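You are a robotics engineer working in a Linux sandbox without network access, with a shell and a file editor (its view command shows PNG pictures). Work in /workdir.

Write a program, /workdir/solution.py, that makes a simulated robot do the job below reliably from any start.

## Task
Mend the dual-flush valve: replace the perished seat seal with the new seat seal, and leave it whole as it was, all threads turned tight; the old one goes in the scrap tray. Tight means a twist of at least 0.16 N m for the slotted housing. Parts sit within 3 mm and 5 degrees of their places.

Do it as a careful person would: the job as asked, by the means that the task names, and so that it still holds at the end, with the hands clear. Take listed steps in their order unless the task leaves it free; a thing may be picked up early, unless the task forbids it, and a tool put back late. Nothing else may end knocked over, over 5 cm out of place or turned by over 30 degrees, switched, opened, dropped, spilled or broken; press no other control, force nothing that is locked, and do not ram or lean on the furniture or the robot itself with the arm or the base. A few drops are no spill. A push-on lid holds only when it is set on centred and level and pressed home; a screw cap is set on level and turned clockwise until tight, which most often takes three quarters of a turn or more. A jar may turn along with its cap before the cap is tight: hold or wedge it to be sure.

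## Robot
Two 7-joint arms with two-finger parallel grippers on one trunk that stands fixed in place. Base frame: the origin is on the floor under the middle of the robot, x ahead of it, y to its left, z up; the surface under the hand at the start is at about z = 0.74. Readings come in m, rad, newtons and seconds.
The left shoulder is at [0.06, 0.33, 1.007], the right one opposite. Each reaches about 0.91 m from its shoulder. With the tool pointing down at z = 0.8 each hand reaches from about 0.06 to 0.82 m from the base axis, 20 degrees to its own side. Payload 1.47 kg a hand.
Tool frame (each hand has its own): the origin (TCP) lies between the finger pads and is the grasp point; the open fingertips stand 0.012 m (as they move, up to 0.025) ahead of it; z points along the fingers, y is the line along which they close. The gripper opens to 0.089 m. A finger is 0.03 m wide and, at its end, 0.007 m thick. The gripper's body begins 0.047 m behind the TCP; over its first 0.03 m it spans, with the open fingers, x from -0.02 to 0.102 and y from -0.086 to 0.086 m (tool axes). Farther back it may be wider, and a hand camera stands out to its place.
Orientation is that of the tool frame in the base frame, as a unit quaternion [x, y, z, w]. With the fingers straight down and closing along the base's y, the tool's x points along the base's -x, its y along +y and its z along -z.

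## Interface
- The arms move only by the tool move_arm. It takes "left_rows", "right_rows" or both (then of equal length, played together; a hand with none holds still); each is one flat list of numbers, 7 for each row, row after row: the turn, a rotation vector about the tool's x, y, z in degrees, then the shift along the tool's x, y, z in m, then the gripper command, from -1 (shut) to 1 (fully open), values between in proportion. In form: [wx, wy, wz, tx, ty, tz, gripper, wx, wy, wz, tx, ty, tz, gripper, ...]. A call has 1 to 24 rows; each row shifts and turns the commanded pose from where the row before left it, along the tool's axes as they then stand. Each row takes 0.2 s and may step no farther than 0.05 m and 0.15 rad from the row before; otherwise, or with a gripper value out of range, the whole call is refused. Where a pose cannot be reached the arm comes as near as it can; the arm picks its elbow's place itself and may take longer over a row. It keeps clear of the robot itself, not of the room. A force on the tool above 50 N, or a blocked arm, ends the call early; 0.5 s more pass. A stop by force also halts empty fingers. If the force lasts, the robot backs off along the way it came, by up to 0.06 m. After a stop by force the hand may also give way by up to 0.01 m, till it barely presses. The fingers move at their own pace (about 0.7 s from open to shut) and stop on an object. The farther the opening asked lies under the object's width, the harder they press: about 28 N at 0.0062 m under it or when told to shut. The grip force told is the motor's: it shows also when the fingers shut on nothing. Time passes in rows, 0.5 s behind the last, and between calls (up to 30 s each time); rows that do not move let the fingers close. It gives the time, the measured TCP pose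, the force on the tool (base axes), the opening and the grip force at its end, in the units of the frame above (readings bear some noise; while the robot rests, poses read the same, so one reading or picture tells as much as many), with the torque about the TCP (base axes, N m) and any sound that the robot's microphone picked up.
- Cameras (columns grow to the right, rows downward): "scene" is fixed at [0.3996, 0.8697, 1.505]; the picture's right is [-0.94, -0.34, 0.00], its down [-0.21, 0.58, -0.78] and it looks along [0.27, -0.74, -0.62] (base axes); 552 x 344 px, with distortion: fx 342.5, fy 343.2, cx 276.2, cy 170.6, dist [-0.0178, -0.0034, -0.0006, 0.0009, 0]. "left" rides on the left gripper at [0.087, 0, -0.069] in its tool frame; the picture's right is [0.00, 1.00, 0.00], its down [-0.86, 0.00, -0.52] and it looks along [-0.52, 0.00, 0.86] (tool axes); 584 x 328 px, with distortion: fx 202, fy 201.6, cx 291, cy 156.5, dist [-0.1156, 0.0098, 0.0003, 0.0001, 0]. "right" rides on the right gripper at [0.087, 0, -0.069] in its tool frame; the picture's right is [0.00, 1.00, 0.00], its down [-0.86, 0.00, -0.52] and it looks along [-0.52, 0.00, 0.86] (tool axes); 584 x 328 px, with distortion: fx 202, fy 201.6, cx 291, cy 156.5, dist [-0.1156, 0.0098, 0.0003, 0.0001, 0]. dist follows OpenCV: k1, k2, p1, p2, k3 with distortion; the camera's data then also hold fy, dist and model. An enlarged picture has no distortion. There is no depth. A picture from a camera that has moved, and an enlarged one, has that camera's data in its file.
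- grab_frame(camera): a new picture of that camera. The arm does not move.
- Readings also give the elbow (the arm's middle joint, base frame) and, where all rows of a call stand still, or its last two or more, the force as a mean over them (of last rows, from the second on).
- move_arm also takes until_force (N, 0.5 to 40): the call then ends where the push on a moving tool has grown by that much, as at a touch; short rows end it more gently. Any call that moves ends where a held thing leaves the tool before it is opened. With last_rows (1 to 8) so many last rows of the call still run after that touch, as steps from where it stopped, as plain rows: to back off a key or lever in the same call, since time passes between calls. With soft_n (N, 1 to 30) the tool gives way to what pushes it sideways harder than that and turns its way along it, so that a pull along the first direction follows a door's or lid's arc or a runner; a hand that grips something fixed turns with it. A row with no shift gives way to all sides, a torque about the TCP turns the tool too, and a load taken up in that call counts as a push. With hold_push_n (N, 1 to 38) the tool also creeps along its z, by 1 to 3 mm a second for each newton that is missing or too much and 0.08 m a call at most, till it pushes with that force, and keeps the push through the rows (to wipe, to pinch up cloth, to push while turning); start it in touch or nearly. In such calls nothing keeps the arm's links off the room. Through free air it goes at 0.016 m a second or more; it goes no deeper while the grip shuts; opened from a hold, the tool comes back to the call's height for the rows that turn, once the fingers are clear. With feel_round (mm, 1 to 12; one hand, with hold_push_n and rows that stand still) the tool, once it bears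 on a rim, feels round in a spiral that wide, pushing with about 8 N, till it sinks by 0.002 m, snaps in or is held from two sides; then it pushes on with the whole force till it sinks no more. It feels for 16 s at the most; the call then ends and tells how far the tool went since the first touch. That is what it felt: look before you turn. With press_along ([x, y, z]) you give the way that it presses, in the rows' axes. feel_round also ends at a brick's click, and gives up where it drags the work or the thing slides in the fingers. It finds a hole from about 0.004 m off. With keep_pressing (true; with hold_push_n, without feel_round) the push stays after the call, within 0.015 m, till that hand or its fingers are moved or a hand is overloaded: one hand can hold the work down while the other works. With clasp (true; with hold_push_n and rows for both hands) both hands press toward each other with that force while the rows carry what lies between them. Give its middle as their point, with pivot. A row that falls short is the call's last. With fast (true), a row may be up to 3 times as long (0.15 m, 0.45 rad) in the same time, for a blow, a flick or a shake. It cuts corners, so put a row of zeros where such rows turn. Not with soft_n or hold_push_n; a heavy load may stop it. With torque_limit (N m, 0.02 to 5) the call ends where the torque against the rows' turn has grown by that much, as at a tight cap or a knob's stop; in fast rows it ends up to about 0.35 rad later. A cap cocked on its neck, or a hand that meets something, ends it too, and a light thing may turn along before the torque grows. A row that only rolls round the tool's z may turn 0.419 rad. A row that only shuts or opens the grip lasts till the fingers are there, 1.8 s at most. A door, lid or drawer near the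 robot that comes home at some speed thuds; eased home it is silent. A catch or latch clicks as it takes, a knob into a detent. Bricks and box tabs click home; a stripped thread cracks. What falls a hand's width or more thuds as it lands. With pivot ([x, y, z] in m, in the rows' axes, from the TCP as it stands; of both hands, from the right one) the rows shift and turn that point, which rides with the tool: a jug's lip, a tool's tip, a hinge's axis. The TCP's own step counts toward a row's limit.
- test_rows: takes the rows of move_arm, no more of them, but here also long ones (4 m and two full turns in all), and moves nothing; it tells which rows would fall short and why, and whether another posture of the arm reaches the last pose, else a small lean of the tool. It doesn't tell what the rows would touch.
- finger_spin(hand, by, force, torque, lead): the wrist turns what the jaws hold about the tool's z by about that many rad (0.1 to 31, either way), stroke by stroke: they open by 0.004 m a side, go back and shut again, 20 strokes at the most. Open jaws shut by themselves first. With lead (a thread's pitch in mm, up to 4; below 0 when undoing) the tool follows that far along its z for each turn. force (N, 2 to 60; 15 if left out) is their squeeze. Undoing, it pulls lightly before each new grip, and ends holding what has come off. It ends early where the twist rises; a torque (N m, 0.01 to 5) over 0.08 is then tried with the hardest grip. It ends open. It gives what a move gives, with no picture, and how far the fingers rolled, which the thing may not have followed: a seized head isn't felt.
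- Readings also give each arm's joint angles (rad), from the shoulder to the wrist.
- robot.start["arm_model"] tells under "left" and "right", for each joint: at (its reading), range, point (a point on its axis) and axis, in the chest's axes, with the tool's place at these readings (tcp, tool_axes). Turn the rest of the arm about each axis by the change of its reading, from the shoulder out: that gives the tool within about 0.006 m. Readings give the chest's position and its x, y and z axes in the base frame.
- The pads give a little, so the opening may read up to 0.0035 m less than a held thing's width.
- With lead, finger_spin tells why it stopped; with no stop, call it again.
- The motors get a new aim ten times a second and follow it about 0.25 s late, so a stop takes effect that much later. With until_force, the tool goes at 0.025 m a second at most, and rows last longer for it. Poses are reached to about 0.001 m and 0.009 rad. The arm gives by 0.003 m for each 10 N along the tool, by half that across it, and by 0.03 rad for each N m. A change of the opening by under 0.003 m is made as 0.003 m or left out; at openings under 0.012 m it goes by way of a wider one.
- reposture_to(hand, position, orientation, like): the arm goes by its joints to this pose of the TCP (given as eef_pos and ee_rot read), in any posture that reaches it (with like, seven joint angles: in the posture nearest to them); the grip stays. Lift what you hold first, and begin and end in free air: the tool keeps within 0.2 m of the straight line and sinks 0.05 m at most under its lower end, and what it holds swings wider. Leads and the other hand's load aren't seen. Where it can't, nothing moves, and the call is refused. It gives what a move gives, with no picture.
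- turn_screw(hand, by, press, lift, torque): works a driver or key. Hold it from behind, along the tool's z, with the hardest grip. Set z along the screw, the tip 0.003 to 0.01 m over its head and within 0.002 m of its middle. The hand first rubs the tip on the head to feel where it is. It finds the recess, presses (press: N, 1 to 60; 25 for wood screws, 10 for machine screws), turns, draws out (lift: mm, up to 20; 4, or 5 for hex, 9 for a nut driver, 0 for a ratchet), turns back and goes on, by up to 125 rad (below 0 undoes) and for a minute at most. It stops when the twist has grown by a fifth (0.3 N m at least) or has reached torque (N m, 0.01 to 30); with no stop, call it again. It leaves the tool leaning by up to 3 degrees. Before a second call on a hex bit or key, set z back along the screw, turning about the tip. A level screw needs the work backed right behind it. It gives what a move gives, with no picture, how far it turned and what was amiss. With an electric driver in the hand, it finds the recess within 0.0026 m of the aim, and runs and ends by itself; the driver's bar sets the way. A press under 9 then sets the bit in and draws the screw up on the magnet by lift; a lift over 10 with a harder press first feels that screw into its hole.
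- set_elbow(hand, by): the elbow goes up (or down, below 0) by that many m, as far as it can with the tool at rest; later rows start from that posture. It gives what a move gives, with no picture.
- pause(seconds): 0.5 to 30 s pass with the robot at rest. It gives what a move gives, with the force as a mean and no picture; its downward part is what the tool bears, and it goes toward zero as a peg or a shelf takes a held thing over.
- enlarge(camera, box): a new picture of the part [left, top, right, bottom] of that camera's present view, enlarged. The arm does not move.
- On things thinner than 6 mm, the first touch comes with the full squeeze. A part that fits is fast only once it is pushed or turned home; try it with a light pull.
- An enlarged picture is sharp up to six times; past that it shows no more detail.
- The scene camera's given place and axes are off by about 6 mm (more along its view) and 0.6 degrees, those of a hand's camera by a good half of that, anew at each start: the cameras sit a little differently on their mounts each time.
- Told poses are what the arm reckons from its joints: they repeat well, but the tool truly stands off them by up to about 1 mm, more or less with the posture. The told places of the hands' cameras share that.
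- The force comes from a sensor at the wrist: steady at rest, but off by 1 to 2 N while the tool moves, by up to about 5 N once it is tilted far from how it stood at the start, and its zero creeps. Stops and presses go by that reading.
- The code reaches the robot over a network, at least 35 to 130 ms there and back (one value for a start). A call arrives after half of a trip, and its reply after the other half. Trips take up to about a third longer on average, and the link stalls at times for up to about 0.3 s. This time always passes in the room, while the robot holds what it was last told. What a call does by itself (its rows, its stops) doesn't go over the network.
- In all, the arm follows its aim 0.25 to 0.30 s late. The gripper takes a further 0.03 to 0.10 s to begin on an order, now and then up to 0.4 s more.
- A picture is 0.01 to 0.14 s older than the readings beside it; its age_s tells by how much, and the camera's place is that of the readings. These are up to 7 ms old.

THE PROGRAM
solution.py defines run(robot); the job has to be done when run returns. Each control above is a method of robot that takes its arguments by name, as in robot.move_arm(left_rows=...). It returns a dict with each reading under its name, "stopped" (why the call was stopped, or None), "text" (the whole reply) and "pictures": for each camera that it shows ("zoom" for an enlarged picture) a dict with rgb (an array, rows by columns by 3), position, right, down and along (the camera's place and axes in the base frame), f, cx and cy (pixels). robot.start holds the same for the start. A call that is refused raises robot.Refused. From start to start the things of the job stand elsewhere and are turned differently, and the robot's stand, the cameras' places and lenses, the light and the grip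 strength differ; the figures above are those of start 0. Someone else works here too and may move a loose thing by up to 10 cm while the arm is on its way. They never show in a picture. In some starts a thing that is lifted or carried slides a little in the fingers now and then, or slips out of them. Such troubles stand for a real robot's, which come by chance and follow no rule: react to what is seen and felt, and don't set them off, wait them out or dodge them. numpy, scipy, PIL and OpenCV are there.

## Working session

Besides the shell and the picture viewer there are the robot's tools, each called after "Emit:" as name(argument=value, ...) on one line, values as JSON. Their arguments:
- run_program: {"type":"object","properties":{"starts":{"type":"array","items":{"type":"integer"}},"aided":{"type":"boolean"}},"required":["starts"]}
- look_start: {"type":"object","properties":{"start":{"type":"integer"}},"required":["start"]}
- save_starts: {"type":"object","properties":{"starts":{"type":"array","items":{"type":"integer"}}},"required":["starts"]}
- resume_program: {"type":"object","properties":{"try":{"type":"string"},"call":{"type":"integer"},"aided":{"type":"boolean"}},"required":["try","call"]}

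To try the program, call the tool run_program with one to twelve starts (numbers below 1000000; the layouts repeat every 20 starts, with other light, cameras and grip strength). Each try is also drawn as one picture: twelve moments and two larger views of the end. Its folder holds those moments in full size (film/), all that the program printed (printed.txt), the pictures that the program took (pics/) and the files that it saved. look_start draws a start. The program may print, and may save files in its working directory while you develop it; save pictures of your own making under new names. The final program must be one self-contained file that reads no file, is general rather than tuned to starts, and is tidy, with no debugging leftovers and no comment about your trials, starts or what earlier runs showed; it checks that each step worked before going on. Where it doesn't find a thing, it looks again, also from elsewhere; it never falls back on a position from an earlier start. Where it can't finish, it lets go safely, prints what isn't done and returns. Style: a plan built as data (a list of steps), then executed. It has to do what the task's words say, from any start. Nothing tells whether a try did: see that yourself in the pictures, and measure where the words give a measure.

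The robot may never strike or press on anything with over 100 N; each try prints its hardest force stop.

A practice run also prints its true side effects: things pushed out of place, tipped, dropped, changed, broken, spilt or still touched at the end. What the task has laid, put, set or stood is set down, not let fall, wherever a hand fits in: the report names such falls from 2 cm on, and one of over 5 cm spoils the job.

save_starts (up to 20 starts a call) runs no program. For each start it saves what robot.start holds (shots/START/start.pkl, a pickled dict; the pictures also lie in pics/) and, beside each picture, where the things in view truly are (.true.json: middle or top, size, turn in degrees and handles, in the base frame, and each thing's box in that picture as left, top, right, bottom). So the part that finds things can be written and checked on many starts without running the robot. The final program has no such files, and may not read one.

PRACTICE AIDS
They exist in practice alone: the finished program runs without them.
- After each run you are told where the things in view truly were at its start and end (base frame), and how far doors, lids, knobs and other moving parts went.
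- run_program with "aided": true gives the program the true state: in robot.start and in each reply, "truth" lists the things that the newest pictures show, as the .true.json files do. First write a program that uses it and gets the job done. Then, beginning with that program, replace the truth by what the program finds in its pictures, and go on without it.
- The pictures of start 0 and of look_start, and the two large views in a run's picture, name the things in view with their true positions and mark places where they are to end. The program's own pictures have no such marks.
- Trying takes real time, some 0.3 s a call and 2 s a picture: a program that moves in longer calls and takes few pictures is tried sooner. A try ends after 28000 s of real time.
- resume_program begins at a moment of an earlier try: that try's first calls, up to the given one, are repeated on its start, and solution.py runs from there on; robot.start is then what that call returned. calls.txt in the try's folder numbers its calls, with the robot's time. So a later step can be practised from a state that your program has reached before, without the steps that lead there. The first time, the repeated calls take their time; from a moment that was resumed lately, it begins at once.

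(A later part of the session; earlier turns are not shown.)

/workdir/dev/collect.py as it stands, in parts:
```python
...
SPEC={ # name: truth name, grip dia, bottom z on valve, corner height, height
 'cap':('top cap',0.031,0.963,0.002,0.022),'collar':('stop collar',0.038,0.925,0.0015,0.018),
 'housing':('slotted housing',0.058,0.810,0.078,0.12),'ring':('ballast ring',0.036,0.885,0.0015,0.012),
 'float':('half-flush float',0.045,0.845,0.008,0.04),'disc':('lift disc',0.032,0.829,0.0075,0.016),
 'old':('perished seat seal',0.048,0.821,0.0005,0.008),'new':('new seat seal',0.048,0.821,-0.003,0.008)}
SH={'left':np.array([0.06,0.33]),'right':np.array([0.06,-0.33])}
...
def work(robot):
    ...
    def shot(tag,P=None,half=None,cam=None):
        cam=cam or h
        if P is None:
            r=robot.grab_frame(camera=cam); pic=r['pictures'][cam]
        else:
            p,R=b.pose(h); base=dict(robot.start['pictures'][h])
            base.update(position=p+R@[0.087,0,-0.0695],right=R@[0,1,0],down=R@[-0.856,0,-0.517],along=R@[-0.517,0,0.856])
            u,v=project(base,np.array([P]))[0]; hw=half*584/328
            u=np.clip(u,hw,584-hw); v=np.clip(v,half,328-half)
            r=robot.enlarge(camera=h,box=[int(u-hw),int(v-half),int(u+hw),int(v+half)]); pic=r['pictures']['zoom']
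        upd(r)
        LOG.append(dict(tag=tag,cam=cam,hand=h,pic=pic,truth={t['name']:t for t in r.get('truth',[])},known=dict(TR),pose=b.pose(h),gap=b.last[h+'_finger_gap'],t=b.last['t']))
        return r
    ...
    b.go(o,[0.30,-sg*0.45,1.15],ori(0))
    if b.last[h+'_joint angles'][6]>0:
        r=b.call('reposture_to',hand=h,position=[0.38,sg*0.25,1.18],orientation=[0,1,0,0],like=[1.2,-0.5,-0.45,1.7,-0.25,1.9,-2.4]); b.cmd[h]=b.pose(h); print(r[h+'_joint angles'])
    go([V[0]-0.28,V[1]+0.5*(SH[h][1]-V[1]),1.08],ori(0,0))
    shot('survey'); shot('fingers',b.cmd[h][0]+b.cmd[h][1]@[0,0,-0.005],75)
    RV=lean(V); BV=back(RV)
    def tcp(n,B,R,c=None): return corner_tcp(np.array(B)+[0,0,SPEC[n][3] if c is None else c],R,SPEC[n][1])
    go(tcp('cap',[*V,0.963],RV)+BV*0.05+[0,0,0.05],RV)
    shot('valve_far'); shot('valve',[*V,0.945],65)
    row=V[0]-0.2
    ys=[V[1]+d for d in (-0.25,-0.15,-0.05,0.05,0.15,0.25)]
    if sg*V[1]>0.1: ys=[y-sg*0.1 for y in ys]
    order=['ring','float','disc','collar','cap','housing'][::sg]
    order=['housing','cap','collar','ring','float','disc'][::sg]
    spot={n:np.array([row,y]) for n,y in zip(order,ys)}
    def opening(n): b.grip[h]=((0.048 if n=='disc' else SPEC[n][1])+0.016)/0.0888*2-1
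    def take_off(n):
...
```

View /tmp/a.png

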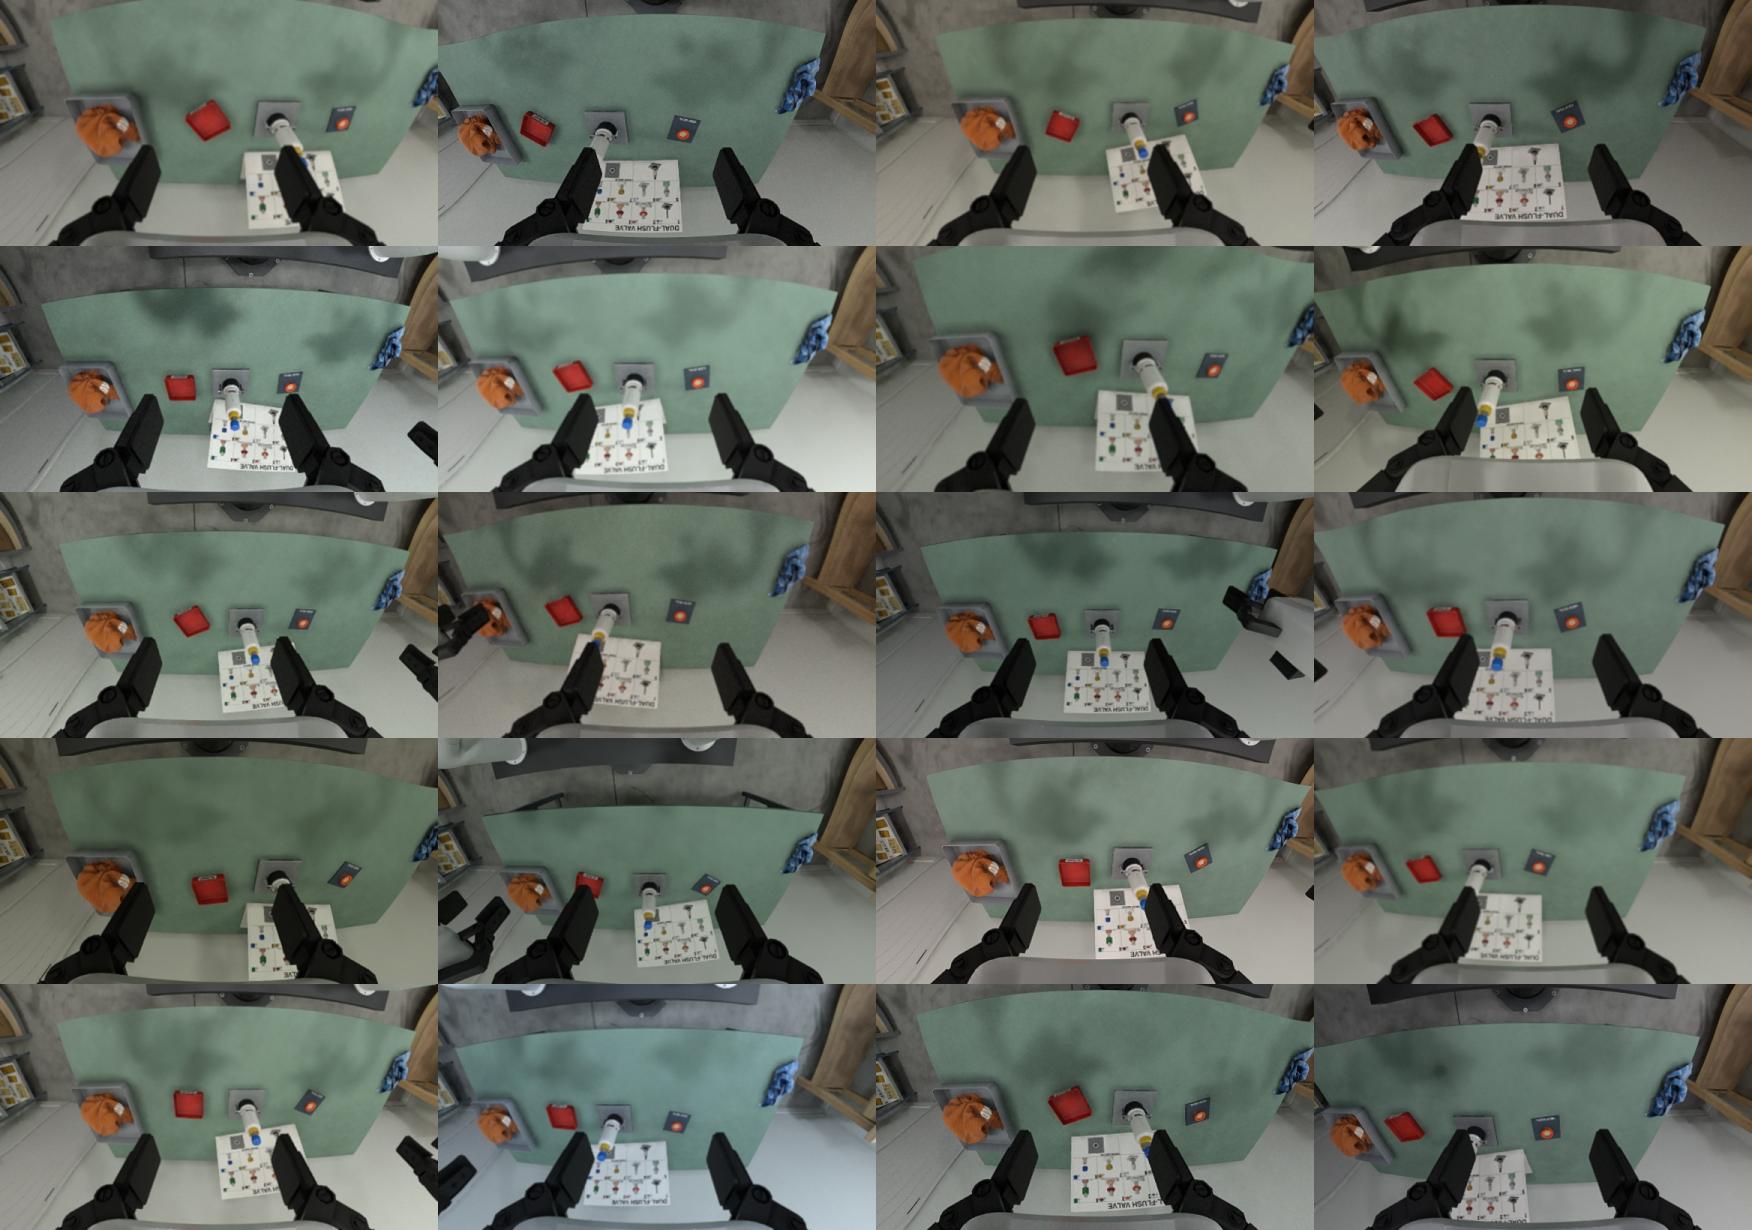

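View /tmp/b.png

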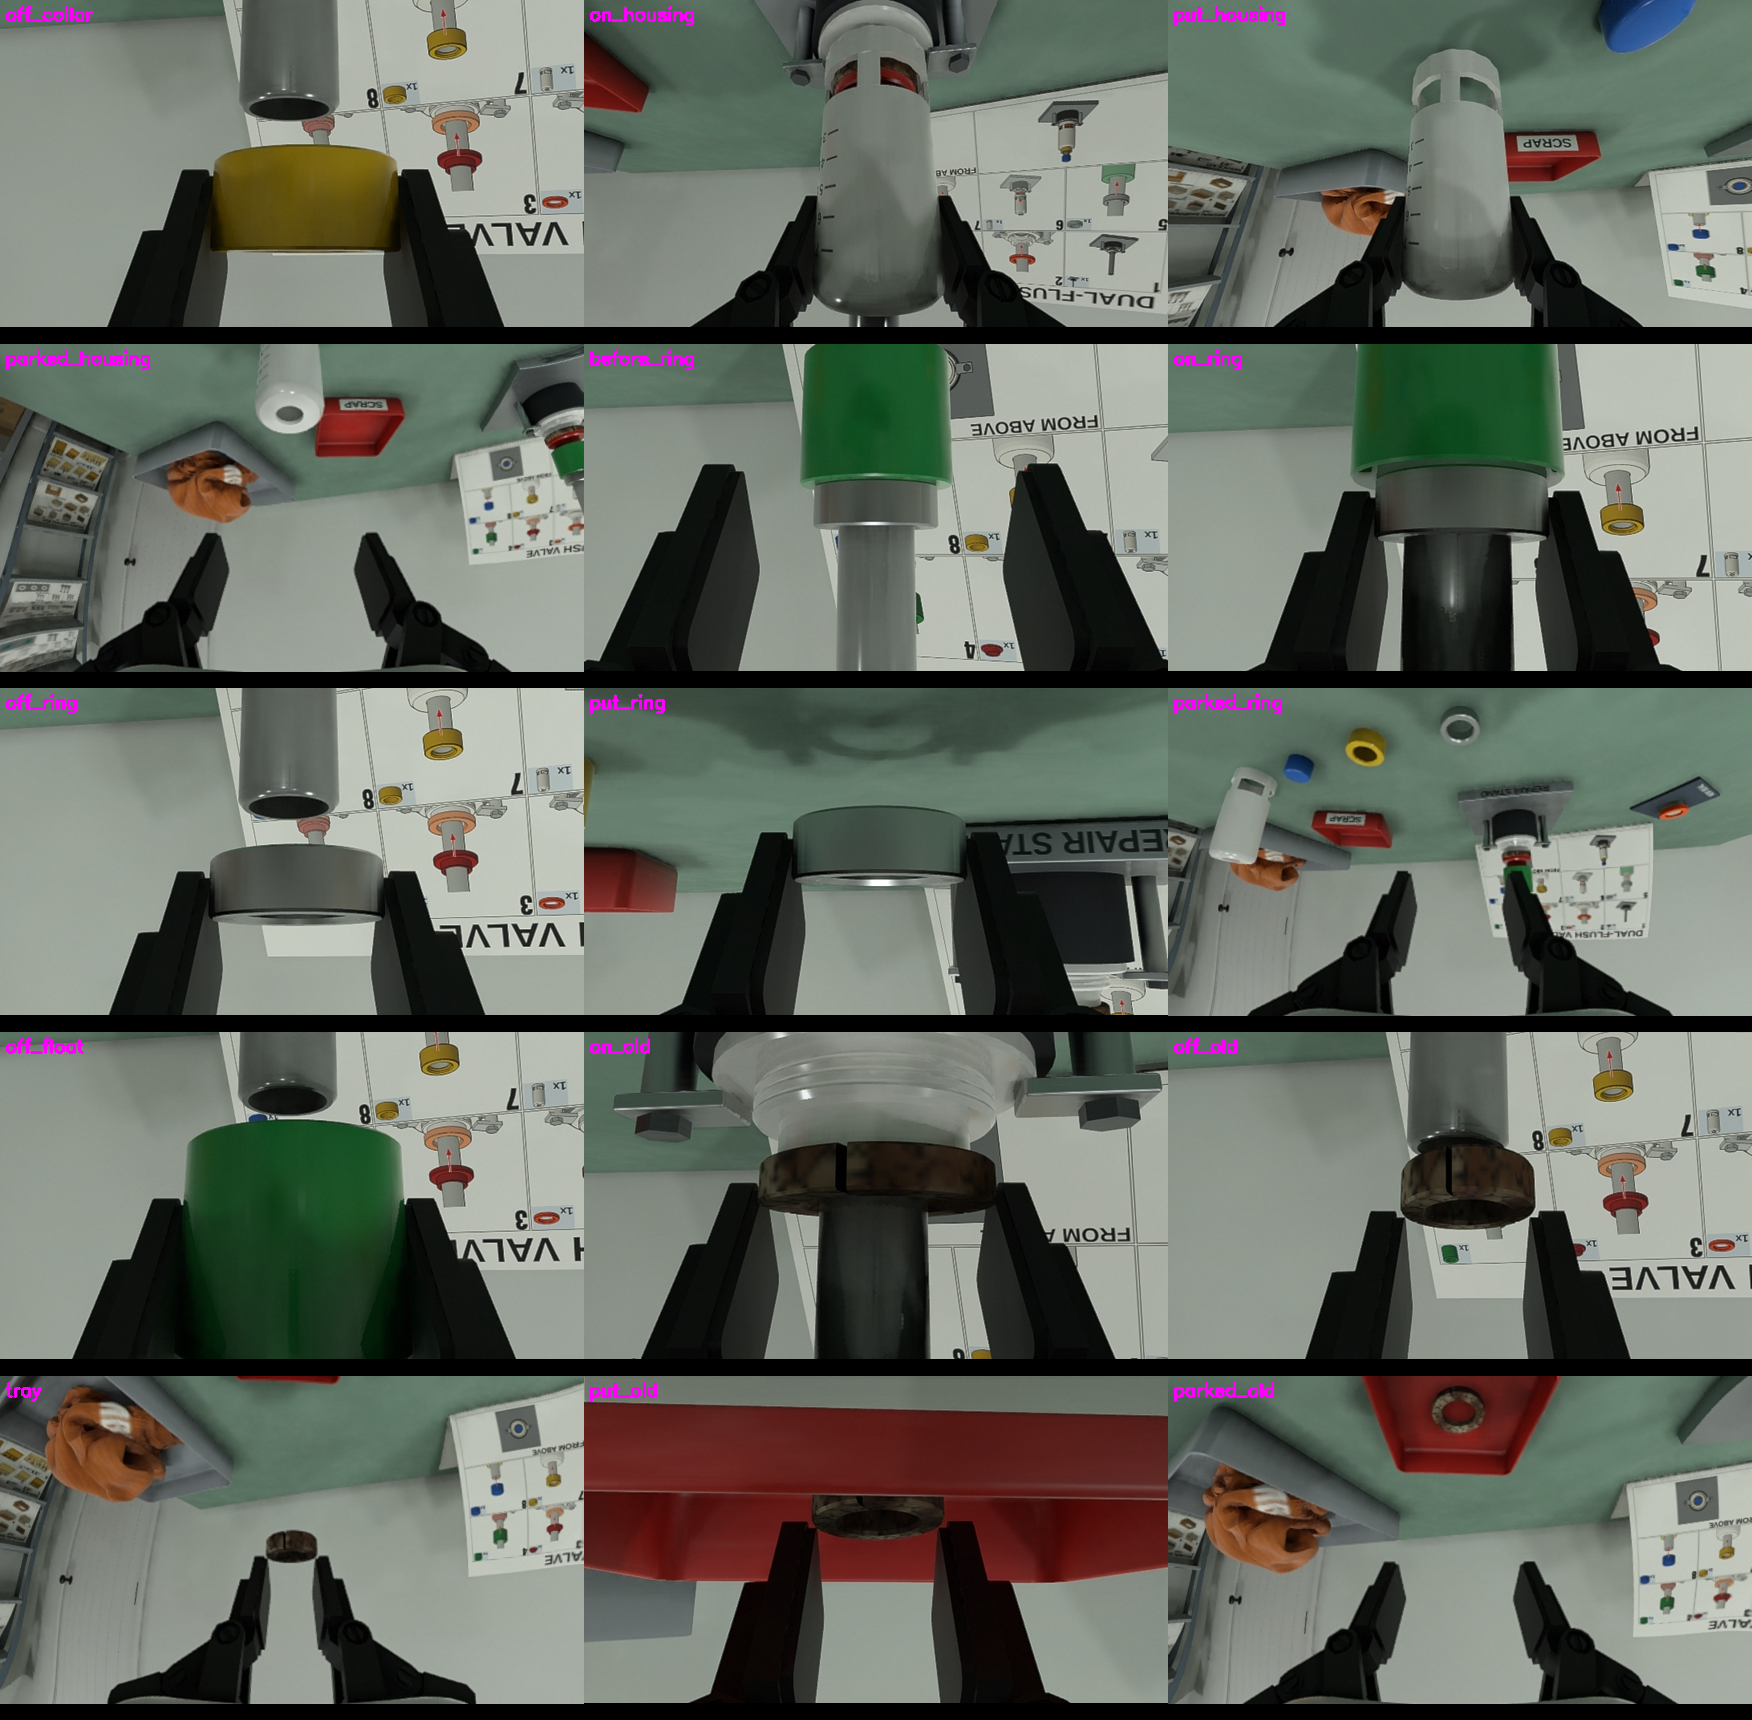

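```bash
cd /workdir; cat > dev/vis.py <<'E'
import math
from dataclasses import dataclass, field, replace

import cv2
import numpy as np
from scipy.ndimage import gaussian_filter1d
from scipy.spatial.transform import Rotation

UP = np.array([0.0, 0.0, 1.0])


def unit(v):
    return v / np.maximum(np.linalg.norm(v, axis=-1, keepdims=True), 1e-12)


def spin(rotvec):
    return Rotation.from_rotvec(rotvec).as_matrix()


def ramp(x, low, high):
    return np.clip((x - low) / (high - low), 0.0, 1.0)


class View:
    """A picture, with the place and axes (right, down, along) of its camera."""

    def __init__(self, picture, eye, axes, balance=1.0):
        self.rgb = (picture["rgb"] * balance).astype(np.float32)
        self.eye, self.axes = np.asarray(eye, float), axes
        self.focal = np.array([picture["f"], picture.get("fy", picture["f"])])
        self.middle = np.array([picture["cx"], picture["cy"]])
        self.lens = picture.get("dist") or [0.0] * 5
        self.grain = max(1.0, picture["f"] / 260)

    def project(self, points):
        local = (np.asarray(points) - self.eye) @ self.axes
        xy = local[..., :2] / np.maximum(local[..., 2:], 1e-3)
        x, y = xy[..., 0], xy[..., 1]
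        k1, k2, p1, p2, k3 = self.lens
        r2 = np.minimum(x * x + y * y, 6.0)
        k = 1 + r2 * (k1 + r2 * (k2 + r2 * k3))
        bent = [x * k + 2 * p1 * x * y + p2 * (r2 + 2 * x * x),
                y * k + 2 * p2 * x * y + p1 * (r2 + 2 * y * y)]
        return np.stack(bent, -1) * self.focal + self.middle

    def shows(self, uv, margin=2):
        size = np.array(self.rgb.shape[1::-1])
        return np.all((uv >= margin) & (uv <= size - 1 - margin), axis=-1)


def sample(image, uv):
    """The image's values at pixel places of any shape."""
    flat = uv.reshape(-1, 2).astype(np.float32)
    padded = np.resize(flat, (len(flat) // 1024 + 1, 1024, 2))
    values = cv2.remap(image, padded, None, cv2.INTER_LINEAR, borderMode=cv2.BORDER_REPLICATE)
    return values.reshape(-1, *image.shape[2:])[:len(flat)].reshape(*uv.shape[:-1], *image.shape[2:])


@dataclass(frozen=True)
class Shape:
    """Coaxial drums (radius, bottom, top, rounding below, rounding above), maybe with a bore."""
    drums: tuple
    bore: float = 0.0

    def edges(self, base, axis, eye, count=14):
        """Points on the edges seen from eye, their tangents, their outward sides, which are in sight."""
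        base = np.asarray(base, float)[..., None, :]
        height = np.sum((eye - base) * axis, -1, keepdims=True)
        across = eye - base - height * axis
        span = np.linalg.norm(across, axis=-1, keepdims=True)
        near = unit(across)
        side = np.cross(axis, near)
        steps = ((np.arange(count) + 0.5) / count)[:, None]
        found = []

        def radial(angle):
            return np.cos(angle) * near + np.sin(angle) * side

        def add(points, tangents, hint, swell):
            normals = unit(np.cross(tangents, points - eye))
            normals *= np.where(np.sum(normals * hint, -1, keepdims=True) < 0, -1, 1)
            found.append((points + swell * normals, tangents + 0 * points, normals))

        for radius, low, high, soft_low, soft_high in self.drums:
            limb = np.arccos(np.minimum(radius / np.maximum(span, 1e-9), 1.0))
            for level, soft, sign in ((low, soft_low, -1), (high, soft_high, 1)):
                if soft is None:
                    continue
                far = (height - level) * sign > 0
                out = radial(np.where(far, limb + steps * 2 * (np.pi - limb), (2 * steps - 1) * limb))
                points = base + (radius - soft) * out + (level - sign * soft) * axis
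                add(points, np.cross(axis, out), out + sign * axis, soft)
            levels = np.linspace(low + (soft_low or 0), high - (soft_high or 0), 2 + int((high - low) / 0.003))
            levels = ((levels[1:] + levels[:-1]) / 2)[:, None]
            if high - low > 0.002:
                for out in (radial(limb), radial(-limb)):
                    add(base + radius * out + levels * axis, axis, out, 0.0)
        if self.bore:
            out = radial(steps * 2 * np.pi)
            add(base + self.bore * out + self.drums[-1][2] * axis, np.cross(axis, out), -out, 0.0)
        points, tangents, normals = (np.concatenate(group, -2) for group in zip(*found))
        return points, tangents, normals, ~self.hides(points + 0.0005 * normals - base, axis, eye - base)

    def hides(self, points, axis, eye):
        hidden = np.zeros(points.shape[:-1], bool)
        if len(self.drums) == 1:
            return hidden
        rays = eye - points
        rise = rays @ axis + 1e-12
        flat_points = points - (points @ axis)[..., None] * axis
        flat_rays = rays - rise[..., None] * axis
        closest = -np.sum(flat_points * flat_rays, -1) / np.sum(flat_rays ** 2, -1)
        for radius, low, high, soft_low, soft_high in self.drums:
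            soft = 0.3 * max(soft_low or 0, soft_high or 0)
            ends = (np.array([low + soft, high - soft]) - (points @ axis)[..., None]) / rise[..., None]
            enter, leave = np.maximum(ends.min(-1), 0), ends.max(-1)
            within = flat_points + np.clip(closest, enter, leave)[..., None] * flat_rays
            hidden |= (leave > enter) & (np.linalg.norm(within, axis=-1) < radius - soft)
        return hidden


def feel_edges(view, points, tangents, normals, reach):
    """For each model point: its pixel, its normal, how far along that the picture's edge lies, its weight."""
    uv = view.project(points)
    along = unit(view.project(points + 1e-4 * tangents) - uv)
    out = along[:, ::-1] * [1, -1]
    steps = np.arange(-int(2 * reach + 8), int(2 * reach + 8) + 1) * 0.5 * view.grain
    grid = (uv[:, None, None] + steps[None, :, None, None] * out[:, None, None]
            + view.grain * np.array([-1, 0, 1])[None, None, :, None] * along[:, None, None])
    slope = gaussian_filter1d(sample(view.rgb, grid).mean(2), 1.4, axis=1, order=1)
    strength = 2 * np.linalg.norm(slope, axis=-1)
    peaks = (strength >= np.roll(strength, 1, 1)) & (strength > np.roll(strength, -1, 1))
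    peaks &= np.abs(steps) <= reach * view.grain
    merit = peaks * np.sqrt(strength) * np.exp(-0.5 * (steps / (0.6 * reach * view.grain)) ** 2)
    best = np.clip(merit.argmax(1), 1, len(steps) - 2)
    a, b, c = (strength[np.arange(len(uv)), best + k] for k in (-1, 0, 1))
    fine = np.clip(0.5 * (a - c) / np.minimum(a - 2 * b + c, -1e-6), -1, 1)
    weight = ramp(b, 1.5, 7.0) * (merit.max(1) > 0)
    return uv, out, steps[best] + fine * 0.5 * view.grain, weight


@dataclass
class Fix:
    """Where a thing is: its origin, its axes, and the share of its edges that the pictures bear out."""
    base: np.ndarray
    axes: np.ndarray = field(default_factory=lambda: np.eye(3))
    quality: float = 0.0

    @property
    def axis(self):
        return self.axes[:, 2]


def fit(views, shape, guess, spread, prior=None, reaches=(4, 3, 2.5, 2, 1.5, 1.5)):
    """Shift and turn a shape until its edges lie on those of the pictures.

    spread holds how far it may lie from the prior: three shifts (m) and three turns (rad)."""
    prior = prior or guess
    base, axes, spread = np.array(guess.base, float), guess.axes, np.maximum(spread, 1e-7)
    quality = 0.0
    for reach in reaches:
        slopes, misses, weights = [], [], []
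        for view in views:
            points, tangents, normals, seen = shape.edges(base, axes[:, 2], view.eye)
            seen &= view.shows(view.project(points), 3 * view.grain)
            if seen.sum() < 6:
                continue
            points = points[seen]
            uv, out, miss, weight = feel_edges(view, points, tangents[seen], normals[seen], reach)
            moves = [step + 0 * points for step in np.eye(3)] + [np.cross(turn, points - base) for turn in np.eye(3)]
            slopes.append(np.stack([np.sum((view.project(points + 1e-5 * move) - uv) * out, -1) / 1e-5
                                    for move in moves], -1) / view.grain)
            misses.append(miss / view.grain)
            weights.append(weight)
        if not slopes:
            return Fix(base, axes)
        slope, miss, weight = np.concatenate(slopes) * spread, np.concatenate(misses), np.concatenate(weights)
        off = np.r_[base - prior.base, Rotation.from_matrix(axes @ prior.axes.T).as_rotvec()] / spread
        step = np.zeros(6)
        for width in np.array([0.7, 0.45, 0.3, 0.25]) * reach:
            trust = weight / (1 + ((miss - slope @ step) / width) ** 2) ** 2
            step = np.linalg.solve(slope.T @ (slope * trust[:, None]) + np.eye(6), slope.T @ (trust * miss) - off)
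        quality = float(np.mean(weight * (np.abs(miss - slope @ step) < 0.7)))
        base, axes = base + (step * spread)[:3], spin((step * spread)[3:]) @ axes
    return Fix(base, axes, quality)
E
cat > dev/off.py <<'E'
import sys,pickle; sys.path.insert(0,'/workdir/dev')
from vis import *
from PIL import Image
NAMES={'cap':'top cap','collar':'stop collar','housing':'slotted housing','ring':'ballast ring','float':'half-flush float','disc':'lift disc','old':'perished seat seal','new':'new seat seal'}
SH={'cap':Shape(((0.0155,0,0.022,0.0005,0.003),)),'collar':Shape(((0.019,0,0.018,0.0005,0.0005),)),'housing':Shape(((0.0293,0,0.12,0.0,0.008),)),
'ring':Shape(((0.018,0,0.012,0.0005,0.0005),)),'float':Shape(((0.0225,0,0.04,0.0005,0.0005),)),'disc':Shape(((0.023,0,0.006,0.0005,0.0005),(0.016,0.006,0.016,None,0.0005))),
'old':Shape(((0.024,0,0.008,0.0005,0.0005),)),'new':Shape(((0.024,0,0.008,0.0005,0.0005),)),'tube':Shape(((0.011,-0.04,0,None,0.0005),))}
HT={'cap':0.022,'collar':0.018,'housing':0.12,'ring':0.012,'float':0.04,'disc':0.016,'old':0.008,'new':0.008}
def load(r): return pickle.load(open(f'/workdir/runs/{r}/log.pkl','rb'))
def told(l):
    pic=l['pic']; return np.array(pic['position']),np.array([pic['right'],pic['down'],pic['along']]).T
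def draw(view,items,scale=2,gamma=0.7):
    im=(255*np.clip(view.rgb/255.,0,1)**gamma).astype(np.uint8); im=cv2.resize(im,None,fx=scale,fy=scale,interpolation=cv2.INTER_CUBIC)
    for sh,f in items:
        P,T,N,seen=sh.edges(f.base,f.axis,view.eye)
        for (u,v),s in zip((view.project(P)+0.5)*scale-0.5,seen):
            if s and abs(u)<5000 and abs(v)<5000: cv2.circle(im,(int(u*16),int(v*16)),20,(255,0,255),-1,cv2.LINE_AA,4)
    return im
def sheet(ims,cols,out):
    H=max(i.shape[0] for i in ims); W=max(i.shape[1] for i in ims)
    ims=[np.pad(i,((0,H-i.shape[0]),(0,W-i.shape[1]),(0,0))) for i in ims]
    while len(ims)%cols: ims.append(np.zeros_like(ims[0]))
    Image.fromarray(np.vstack([np.hstack(ims[i:i+cols]) for i in range(0,len(ims),cols)])).save(out)
E
cat > /tmp/t1.py <<'E'
from off import *
for r in ('014_start13','014_start6'):
    L=load(r); ims=[]; print(r)
    for l in L:
        if '_' not in l['tag']: continue
        k,n=l['tag'].split('_')
        if n not in NAMES or k not in('before','near','fitted','off','over','hover') or NAMES[n] not in l['truth']: continue
        eye,A=told(l); v=View(l['pic'],eye,A)
        B=np.array(l['truth'][NAMES[n]]['centre'])-[0,0,HT[n]/2]
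        best=None
        for dx in (-0.006,-0.003,0,0.003,0.006):
          for dy in (-0.003,0,0.003):
            f=fit([v],SH[n],Fix(B+A@[dy,dx,0]),np.array([0.01]*3+[0]*3),reaches=(6,4,3,2,1.5,1.5))
            if best is None or f.quality>best.quality: best=f
        f=best
        print(l['tag'].ljust(16),(A.T@(f.base-B)*1e3).round(2),round(f.quality,2),(A.T@(B-eye)).round(3))
        if k in('near','off'): ims.append(draw(v,[(SH[n],f)],1))
    sheet(ims[:12],3,f'/tmp/{r}.png')
E
cd dev; PYTHONPATH=. python3 /tmp/t1.py
```

```text
Traceback (most recent call last):
  File "/tmp/t1.py", line 1, in <module>
    from off import *
  File "/workdir/dev/off.py", line 2, in <module>
    from vis import *
  File "/workdir/dev/vis.py", line 4, in <module>
    import cv2
ModuleNotFoundError: No module named 'cv2'
```

```bash
cd /workdir; echo $PYTHONPATH; cp /tmp/t1.py dev/t1.py; python3 dev/t1.py
```

```text
014_start13
before_cap       [-0.55  0.1  -6.63] 0.98 [-0.002  0.027  0.175]
off_cap          [-0.93  0.41 -8.5 ] 0.88 [0.001 0.01  0.118]
before_collar    [-0.47  0.54 -5.47] 0.95 [-0.002  0.029  0.176]
off_collar       [-0.69  0.51 -7.73] 0.83 [0.001 0.012 0.119]
before_housing   [-0.17 -4.44 -6.26] 0.63 [-0.001 -0.042  0.195]
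off_housing      [-1.13 -2.88 -5.66] 0.45 [ 0.001 -0.058  0.138]
before_ring      [0.77 1.8  0.65] 0.89 [-0.001  0.029  0.176]
off_ring         [-0.78  0.68 -7.38] 0.9 [0.001 0.011 0.119]
before_float     [-0.12 -1.29 -6.16] 1.0 [-0.001  0.023  0.178]
off_float        [-0.41 -1.09 -5.67] 0.48 [0.001 0.005 0.12 ]
before_disc      [-0.53 -1.52 -4.21] 0.77 [-0.001  0.023  0.177]
off_disc         [-0.91 -1.47 -7.82] 0.98 [0.001 0.006 0.121]
before_old       [-0.86 -1.59 -6.3 ] 0.87 [-0.002  0.031  0.174]
off_old          [-6.74 -2.95 -7.19] 0.39 [0.001 0.007 0.119]Traceback (most recent call last):
  File "/workdir/dev/t1.py", line 8, in <module>
    eye,A=told(l); v=View(l['pic'],eye,A)
                     ~~~~^^^^^^^^^^^^^^^^
  File "/workdir/dev/vis.py", line 32, in __init__
    self.lens = picture.get("dist") or [0.0] * 5
                ^^^^^^^^^^^^^^^^^^^^^^^^^^^^^^^^
ValueError: The truth value of an array with more than one element is ambiguous. Use a.any() or a.all()
```

```bash
cd /workdir; sed -i 's/self.lens = picture.get("dist") or \[0.0\] \* 5/self.lens = picture.get("dist", np.zeros(5))/' dev/vis.py; python3 dev/t1.py | tail -32
```

```text
before_cap       [-1.14  4.64 -2.03] 0.95 [-0.001  0.028  0.175]
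off_cap          [-1.26  4.72 -4.46] 0.84 [-0.001  0.01   0.119]
before_collar    [-0.74  5.01 -1.48] 0.9 [0.    0.028 0.175]
off_collar       [-1.59  4.98 -3.22] 0.89 [-0.001  0.01   0.117]
before_housing   [-1.91  6.87 -0.52] 0.5 [-0.    -0.041  0.195]
off_housing      [-2.23  2.68 -3.47] 0.62 [-0.    -0.058  0.138]
before_ring      [-1.91  5.59  5.2 ] 0.87 [-0.001  0.029  0.173]
off_ring         [-2.5   5.61 -1.01] 0.74 [-0.     0.011  0.117]
before_float     [-0.96  5.04 -1.78] 0.98 [-0.     0.022  0.177]
off_float        [-1.18  4.8  -3.75] 0.66 [-0.001  0.006  0.121]
before_disc      [-0.89  5.39  3.03] 0.81 [-0.001  0.023  0.177]
off_disc         [-2.22  4.86 -3.23] 0.92 [0.    0.005 0.12 ]
before_old       [-1.07  4.8  -2.39] 0.9 [0.001 0.03  0.174]
off_old          [ -1.65  -0.26 -10.48] 0.55 [-0.     0.007  0.12 ]
hover_new        [-1.89  3.18 -4.71] 0.88 [-0.001 -0.087  0.189]
near_new         [-1.77  4.18 -3.4 ] 0.88 [-0.001 -0.018  0.126]
over_new         [-1.63  5.53  0.54] 0.68 [-0.     0.014  0.117]
fitted_new       [-1.49  5.   -0.49] 0.76 [-0.001  0.021  0.177]
hover_disc       [-1.26  0.91 -0.62] 0.86 [-0.003 -0.099  0.193]
near_disc        [-1.25  3.95 -3.97] 0.88 [-0.002 -0.029  0.13 ]
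over_disc        [-1.39  4.6  -2.99] 0.9 [-0.001  0.004  0.12 ]
fitted_disc      [-1.33  4.63 -0.58] 0.78 [-0.001  0.012  0.181]
hover_float      [-2.14  1.82 -1.21] 0.93 [-0.002 -0.102  0.192]
near_float       [-1.82  4.28 -3.6 ] 0.72 [-0.002 -0.032  0.129]
over_float       [-1.47  4.47 -3.39] 0.7 [-0.001  0.002  0.119]
fitted_float     [-1.25  4.43 -1.85] 0.89 [-0.001  0.009  0.179]
hover_ring       [-1.2  -0.86  1.35] 0.66 [-0.001 -0.12   0.197]
near_ring        [-1.17  3.68 -2.94] 0.83 [-0.    -0.05   0.134]
hover_ring       [-1.44  0.2  -0.17] 0.73 [-0.001 -0.12   0.196]
near_ring        [-1.16  3.84 -2.95] 0.76 [-0.001 -0.05   0.133]
hover_ring       [-1.07 -0.    0.06] 0.68 [-0.001 -0.12   0.196]
near_ring        [-1.31  3.69 -2.87] 0.79 [-0.001 -0.05   0.133]
```

View /tmp/014_start6.png

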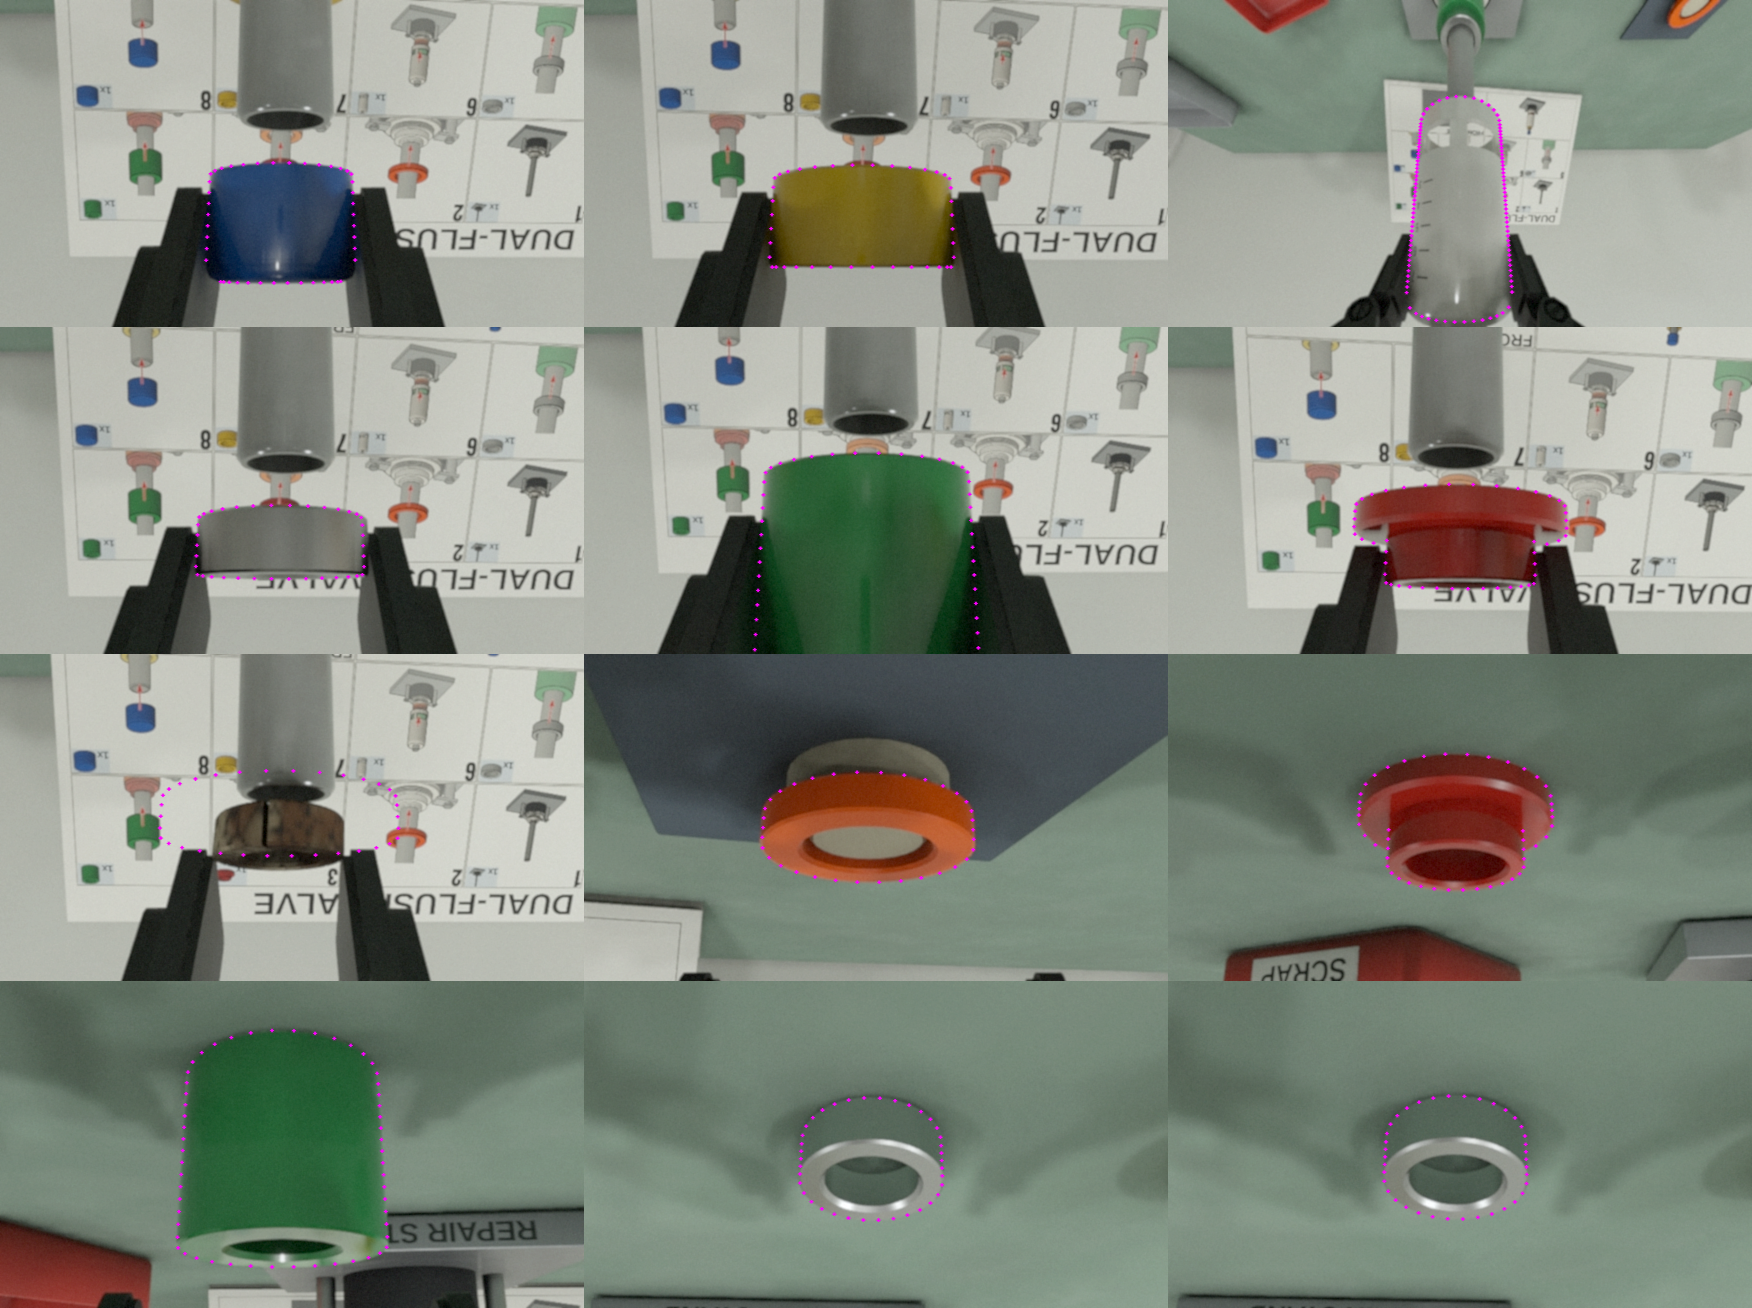

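```bash
cd /workdir; python3 - <<'E'
import pickle,numpy as np
for s in range(8):
    d=pickle.load(open(f'shots/{s}/start.pkl','rb'))
    print([(p['f'],p['fy'],p['cx'],p['cy'],np.round(p['dist'],3).tolist()) for p in (d['pictures']['left'],d['pictures']['right'])])
E
cat > dev/t2.py <<'E'
from off import *
from scipy.optimize import least_squares
obs={}
for r in ('014_start13','014_start6'):
    L=load(r); O=[]
    for l in L:
        items=[]
        if l['tag'] in('valve','valve_far','survey','fingers'): items=['cap','collar']+(['new'] if l['tag']!='valve' else [])
        elif '_' in l['tag']:
            k,n=l['tag'].split('_')
            if n in('cap','collar','float','disc','new','ring') and k in('before','near','fitted','off','hover','put') and not(n=='ring' and k=='before') and not (n=='new' and k in('off','put')): items=[n]
            if k=='parked': items=[m for m in('cap','collar','float','disc','new') if NAMES[m] in l['truth'] and l['truth'][NAMES[m]]['centre'][2]<0.8]
        for n in items:
            if NAMES[n] not in l['truth']: continue
            eye,A=told(l); v=View(l['pic'],eye,A)
            B=np.array(l['truth'][NAMES[n]]['centre'])-[0,0,HT[n]/2]
            g=A@({'014_start13':[-0.0006,0,-0.007],'014_start6':[-0.0014,0.0046,-0.004]}[r])
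            if not v.shows(v.project(B+[0,0,HT[n]/2]),12): continue
            f=fit([v],SH[n],Fix(B+g),np.array([0.005]*3+[0]*3))
            if f.quality<0.6: continue
            P,T,N,seen=SH[n].edges(f.base,f.axis,v.eye); seen&=v.shows(v.project(P),5)
            uv,out,miss,w=feel_edges(v,P,T,N,1.5); ok=seen&(w>0.8)&(np.abs(miss)<0.8*v.grain)
            sg=np.sign(np.sum((v.project(P+1e-4*N)-uv)*out,-1))
            O.append(dict(tag=l['tag'],n=n,v=v,P=(P-f.base+B)[ok],uv=(uv+miss[:,None]*out)[ok],out=(out*sg[:,None])[ok],N=N[ok],z=l['pic'].get('dist') is None,f=v.focal[0]))
    def res(x,mode):
        R=[]
        for i,o in enumerate(O):
            v=o['v']; eye,A,fo=v.eye,v.axes,v.focal
            v.eye=eye+A@x[:3]*1e-3; v.axes=A@spin(np.radians(x[3:6])); v.focal=fo*(1+x[6]/100*mode[0])
            d=x[9+3*i:12+3*i]*1e-3
            e=np.sum((o['uv']-v.project(o['P']+d+o['N']*x[8]*1e-3*mode[2]))*o['out'],-1)/(o['f']/202)-x[7]*mode[1]
            v.eye,v.axes,v.focal=eye,A,fo
            R.append(e/0.5); R.append(d/0.0005)
        return np.concatenate(R+[x[6:9]*1e-3])
    for mode in ((0,0,0),(1,0,0),(0,1,0),(0,0,1),(1,1,1)):
        s=least_squares(res,np.zeros(9+3*len(O)),args=(mode,),loss='soft_l1')
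        print(r,len(O),mode,s.x[:9].round(2),round(s.cost,1))
    d=s.x[9:].reshape(-1,3); print('spread',d.std(0).round(2))
    obs[r]=s.x[:9]
pickle.dump(obs,open('/tmp/mounts.pkl','wb'))
E
python3 dev/t2.py
```

```text
[(202.0, 201.6, 291.0, 156.5, [-0.116, 0.01, 0.0, 0.0, 0.0]), (202.0, 201.6, 291.0, 156.5, [-0.116, 0.01, 0.0, 0.0, 0.0])]
[(202.0, 201.6, 291.0, 156.5, [-0.116, 0.01, 0.0, 0.0, 0.0]), (202.0, 201.6, 291.0, 156.5, [-0.116, 0.01, 0.0, 0.0, 0.0])]
[(202.0, 201.6, 291.0, 156.5, [-0.116, 0.01, 0.0, 0.0, 0.0]), (202.0, 201.6, 291.0, 156.5, [-0.116, 0.01, 0.0, 0.0, 0.0])]
[(202.0, 201.6, 291.0, 156.5, [-0.116, 0.01, 0.0, 0.0, 0.0]), (202.0, 201.6, 291.0, 156.5, [-0.116, 0.01, 0.0, 0.0, 0.0])]
[(202.0, 201.6, 291.0, 156.5, [-0.116, 0.01, 0.0, 0.0, 0.0]), (202.0, 201.6, 291.0, 156.5, [-0.116, 0.01, 0.0, 0.0, 0.0])]
[(202.0, 201.6, 291.0, 156.5, [-0.116, 0.01, 0.0, 0.0, 0.0]), (202.0, 201.6, 291.0, 156.5, [-0.116, 0.01, 0.0, 0.0, 0.0])]
[(202.0, 201.6, 291.0, 156.5, [-0.116, 0.01, 0.0, 0.0, 0.0]), (202.0, 201.6, 291.0, 156.5, [-0.116, 0.01, 0.0, 0.0, 0.0])]
[(202.0, 201.6, 291.0, 156.5, [-0.116, 0.01, 0.0, 0.0, 0.0]), (202.0, 201.6, 291.0, 156.5, [-0.116, 0.01, 0.0, 0.0, 0.0])]
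014_start13 41 (0, 0, 0) [ 1.16  0.6   7.3  -0.17 -0.19 -0.02  0.    0.    0.  ] 227.0
014_start13 41 (1, 0, 0) [ 1.11  0.59  7.04 -0.18 -0.18 -0.02  0.12 -0.    0.  ] 226.6
014_start13 41 (0, 1, 0) [ 0.98  0.68  8.12 -0.14 -0.15 -0.03  0.   -0.2   0.  ] 186.1
014_start13 41 (0, 0, 1) [ 0.98  0.77  8.33 -0.12 -0.16 -0.02  0.    0.   -0.2 ] 191.7
014_start13 41 (1, 1, 1) [ 1.02  0.73  8.67 -0.12 -0.17 -0.03 -0.18 -0.14 -0.08] 185.2
spread [0.56 0.47 0.73]
014_start6 53 (0, 0, 0) [ 2.42 -4.61  3.08 -0.26 -0.4   0.06 -0.   -0.   -0.  ] 329.5
014_start6 53 (1, 0, 0) [ 2.19 -4.64  2.58 -0.26 -0.31  0.05  0.32  0.    0.  ] 327.3
014_start6 53 (0, 1, 0) [ 2.29 -4.58  4.56 -0.21 -0.34  0.06 -0.   -0.3  -0.  ] 258.9
014_start6 53 (0, 0, 1) [ 2.09 -4.43  5.14 -0.17 -0.27  0.07 -0.   -0.   -0.3 ] 263.1
014_start6 53 (1, 1, 1) [ 2.13 -4.53  4.65 -0.19 -0.28  0.06  0.11 -0.21 -0.1 ] 256.2
spread [0.5  0.37 0.44]
```

```bash
cd /workdir; python3 - <<'E'
s=open('dev/vis.py').read()
s=s.replace("""    slope = gaussian_filter1d(sample(view.rgb, grid).mean(2), 1.4, axis=1, order=1)
    strength = 2 * np.linalg.norm(slope, axis=-1)
""","""    light = (sample(view.rgb, grid).mean(2) / 255) ** GAMMA
    level = light.mean((1, 2), keepdims=True) + 1e-3
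    slope = gaussian_filter1d(light, 1.4, axis=1, order=1) * level ** (1 / GAMMA - 1) * 255 / GAMMA
    strength = 2 * np.linalg.norm(slope, axis=-1)
""").replace("UP = np.array","import os; GAMMA = float(os.environ.get('G',2.2))\nUP = np.array")
open('dev/vis.py','w').write(s)
E
sed -i 's/for mode in ((0,0,0),(1,0,0),(0,1,0),(0,0,1),(1,1,1)):/for mode in ((0,0,0),(0,1,1)):/' dev/t2.py; for g in 1.6 2.2; do G=$g python3 dev/t2.py; done
```

```text
014_start13 40 (0, 0, 0) [ 1.01  0.46  7.57 -0.21 -0.16 -0.03  0.   -0.    0.  ] 187.9
014_start13 40 (0, 1, 1) [ 0.89  0.48  8.11 -0.19 -0.14 -0.05 -0.   -0.16  0.02] 167.5
spread [0.51 0.44 0.75]
014_start6 47 (0, 0, 0) [ 2.15 -4.63  3.49 -0.26 -0.3   0.06 -0.    0.    0.  ] 252.6
014_start6 47 (0, 1, 1) [ 2.17 -4.64  4.56 -0.24 -0.29  0.06  0.   -0.26  0.03] 209.1
spread [0.51 0.35 0.39]
014_start13 36 (0, 0, 0) [ 0.93  0.34  7.73 -0.23 -0.15 -0.04  0.   -0.    0.  ] 169.8
014_start13 36 (0, 1, 1) [ 0.87  0.37  8.16 -0.22 -0.14 -0.05 -0.   -0.09 -0.01] 161.9
spread [0.6  0.44 0.82]
014_start6 45 (0, 0, 0) [ 2.31 -4.84  3.92 -0.32 -0.34  0.08 -0.    0.   -0.  ] 203.9
014_start6 45 (0, 1, 1) [ 2.27 -4.8   4.66 -0.29 -0.31  0.08 -0.   -0.08 -0.05] 189.3
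spread [0.45 0.34 0.37]
```

```bash
cd /workdir; python3 - <<'E'
s=open('dev/vis.py').read()
a=s.index("    light = (sample"); b=s.index("@dataclass\nclass Fix")
s=s[:a]+'''    profile = sample(view.rgb, grid).mean(2)
    strength, sharp = (2 * np.linalg.norm(gaussian_filter1d(values, 1.4, axis=1, order=1), axis=-1)
                       for values in (profile, (profile / 255) ** GAMMA))
    peaks = (strength >= np.roll(strength, 1, 1)) & (strength > np.roll(strength, -1, 1))
    peaks &= np.abs(steps) <= reach * view.grain
    merit = peaks * np.sqrt(strength) * np.exp(-0.5 * (steps / (0.6 * reach * view.grain)) ** 2)
    each, best = np.arange(len(uv)), np.clip(merit.argmax(1), 2, len(steps) - 3)
    weight = ramp(strength[each, best], 1.5, 7.0) * (merit.max(1) > 0)
    best += np.argmax([sharp[each, best + k] for k in (-1, 0, 1)], 0) - 1
    a, b, c = (sharp[each, best + k] for k in (-1, 0, 1))
    fine = np.clip(0.5 * (a - c) / np.minimum(a - 2 * b + c, -1e-9), -0.7, 0.7)
    return uv, out, steps[best] + fine * 0.5 * view.grain, weight


'''+s[b:]
s=s.replace("import os; GAMMA = float(os.environ.get('G',2.2))","GAMMA = 2.2")
open('dev/vis.py','w').write(s)
E
python3 dev/t2.py; cat > dev/t3.py <<'E'
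from off import *
M=pickle.load(open('/tmp/mounts.pkl','rb')); ims=[]
for r in M:
    l=[l for l in load(r) if l['tag']=='fingers'][0]; eye,A=told(l); x=M[r]; p,R=l['pose']
    eye=eye+A@x[:3]*1e-3; A=A@spin(np.radians(x[3:6]))
    v=View(l['pic'],R.T@(eye-p),R.T@A); g=l['gap']; e=0.0123
    im=draw(v,[],2.6,0.55)
    for s in (-1,1):
        pts=[(0.015,g/2+0.007,e-0.02),(0.015,g/2+0.007,e),(0.015,g/2,e),(-0.015,g/2,e),(-0.015,g/2,e-0.04)]
        uv=(v.project(np.array([[x,s*y,z] for x,y,z in pts]))+0.5)*2.6-0.5
        cv2.polylines(im,[(uv*16).astype(np.int32)],False,(255,0,0),1,cv2.LINE_AA,4)
    ims.append(im)
sheet(ims,1,'/tmp/a.png')
E
python3 dev/t3.py
```

```text
014_start13 38 (0, 0, 0) [ 0.98  0.37  7.78 -0.23 -0.16 -0.04 -0.    0.    0.  ] 186.8
014_start13 38 (0, 1, 1) [ 0.92  0.34  8.18 -0.22 -0.15 -0.06  0.   -0.15  0.04] 175.7
spread [0.66 0.48 0.82]
014_start6 47 (0, 0, 0) [ 2.25 -4.71  3.88 -0.27 -0.32  0.06 -0.    0.   -0.  ] 217.4
014_start6 47 (0, 1, 1) [ 2.23 -4.7   4.69 -0.25 -0.29  0.07 -0.   -0.11 -0.04] 198.1
spread [0.46 0.42 0.39]
```

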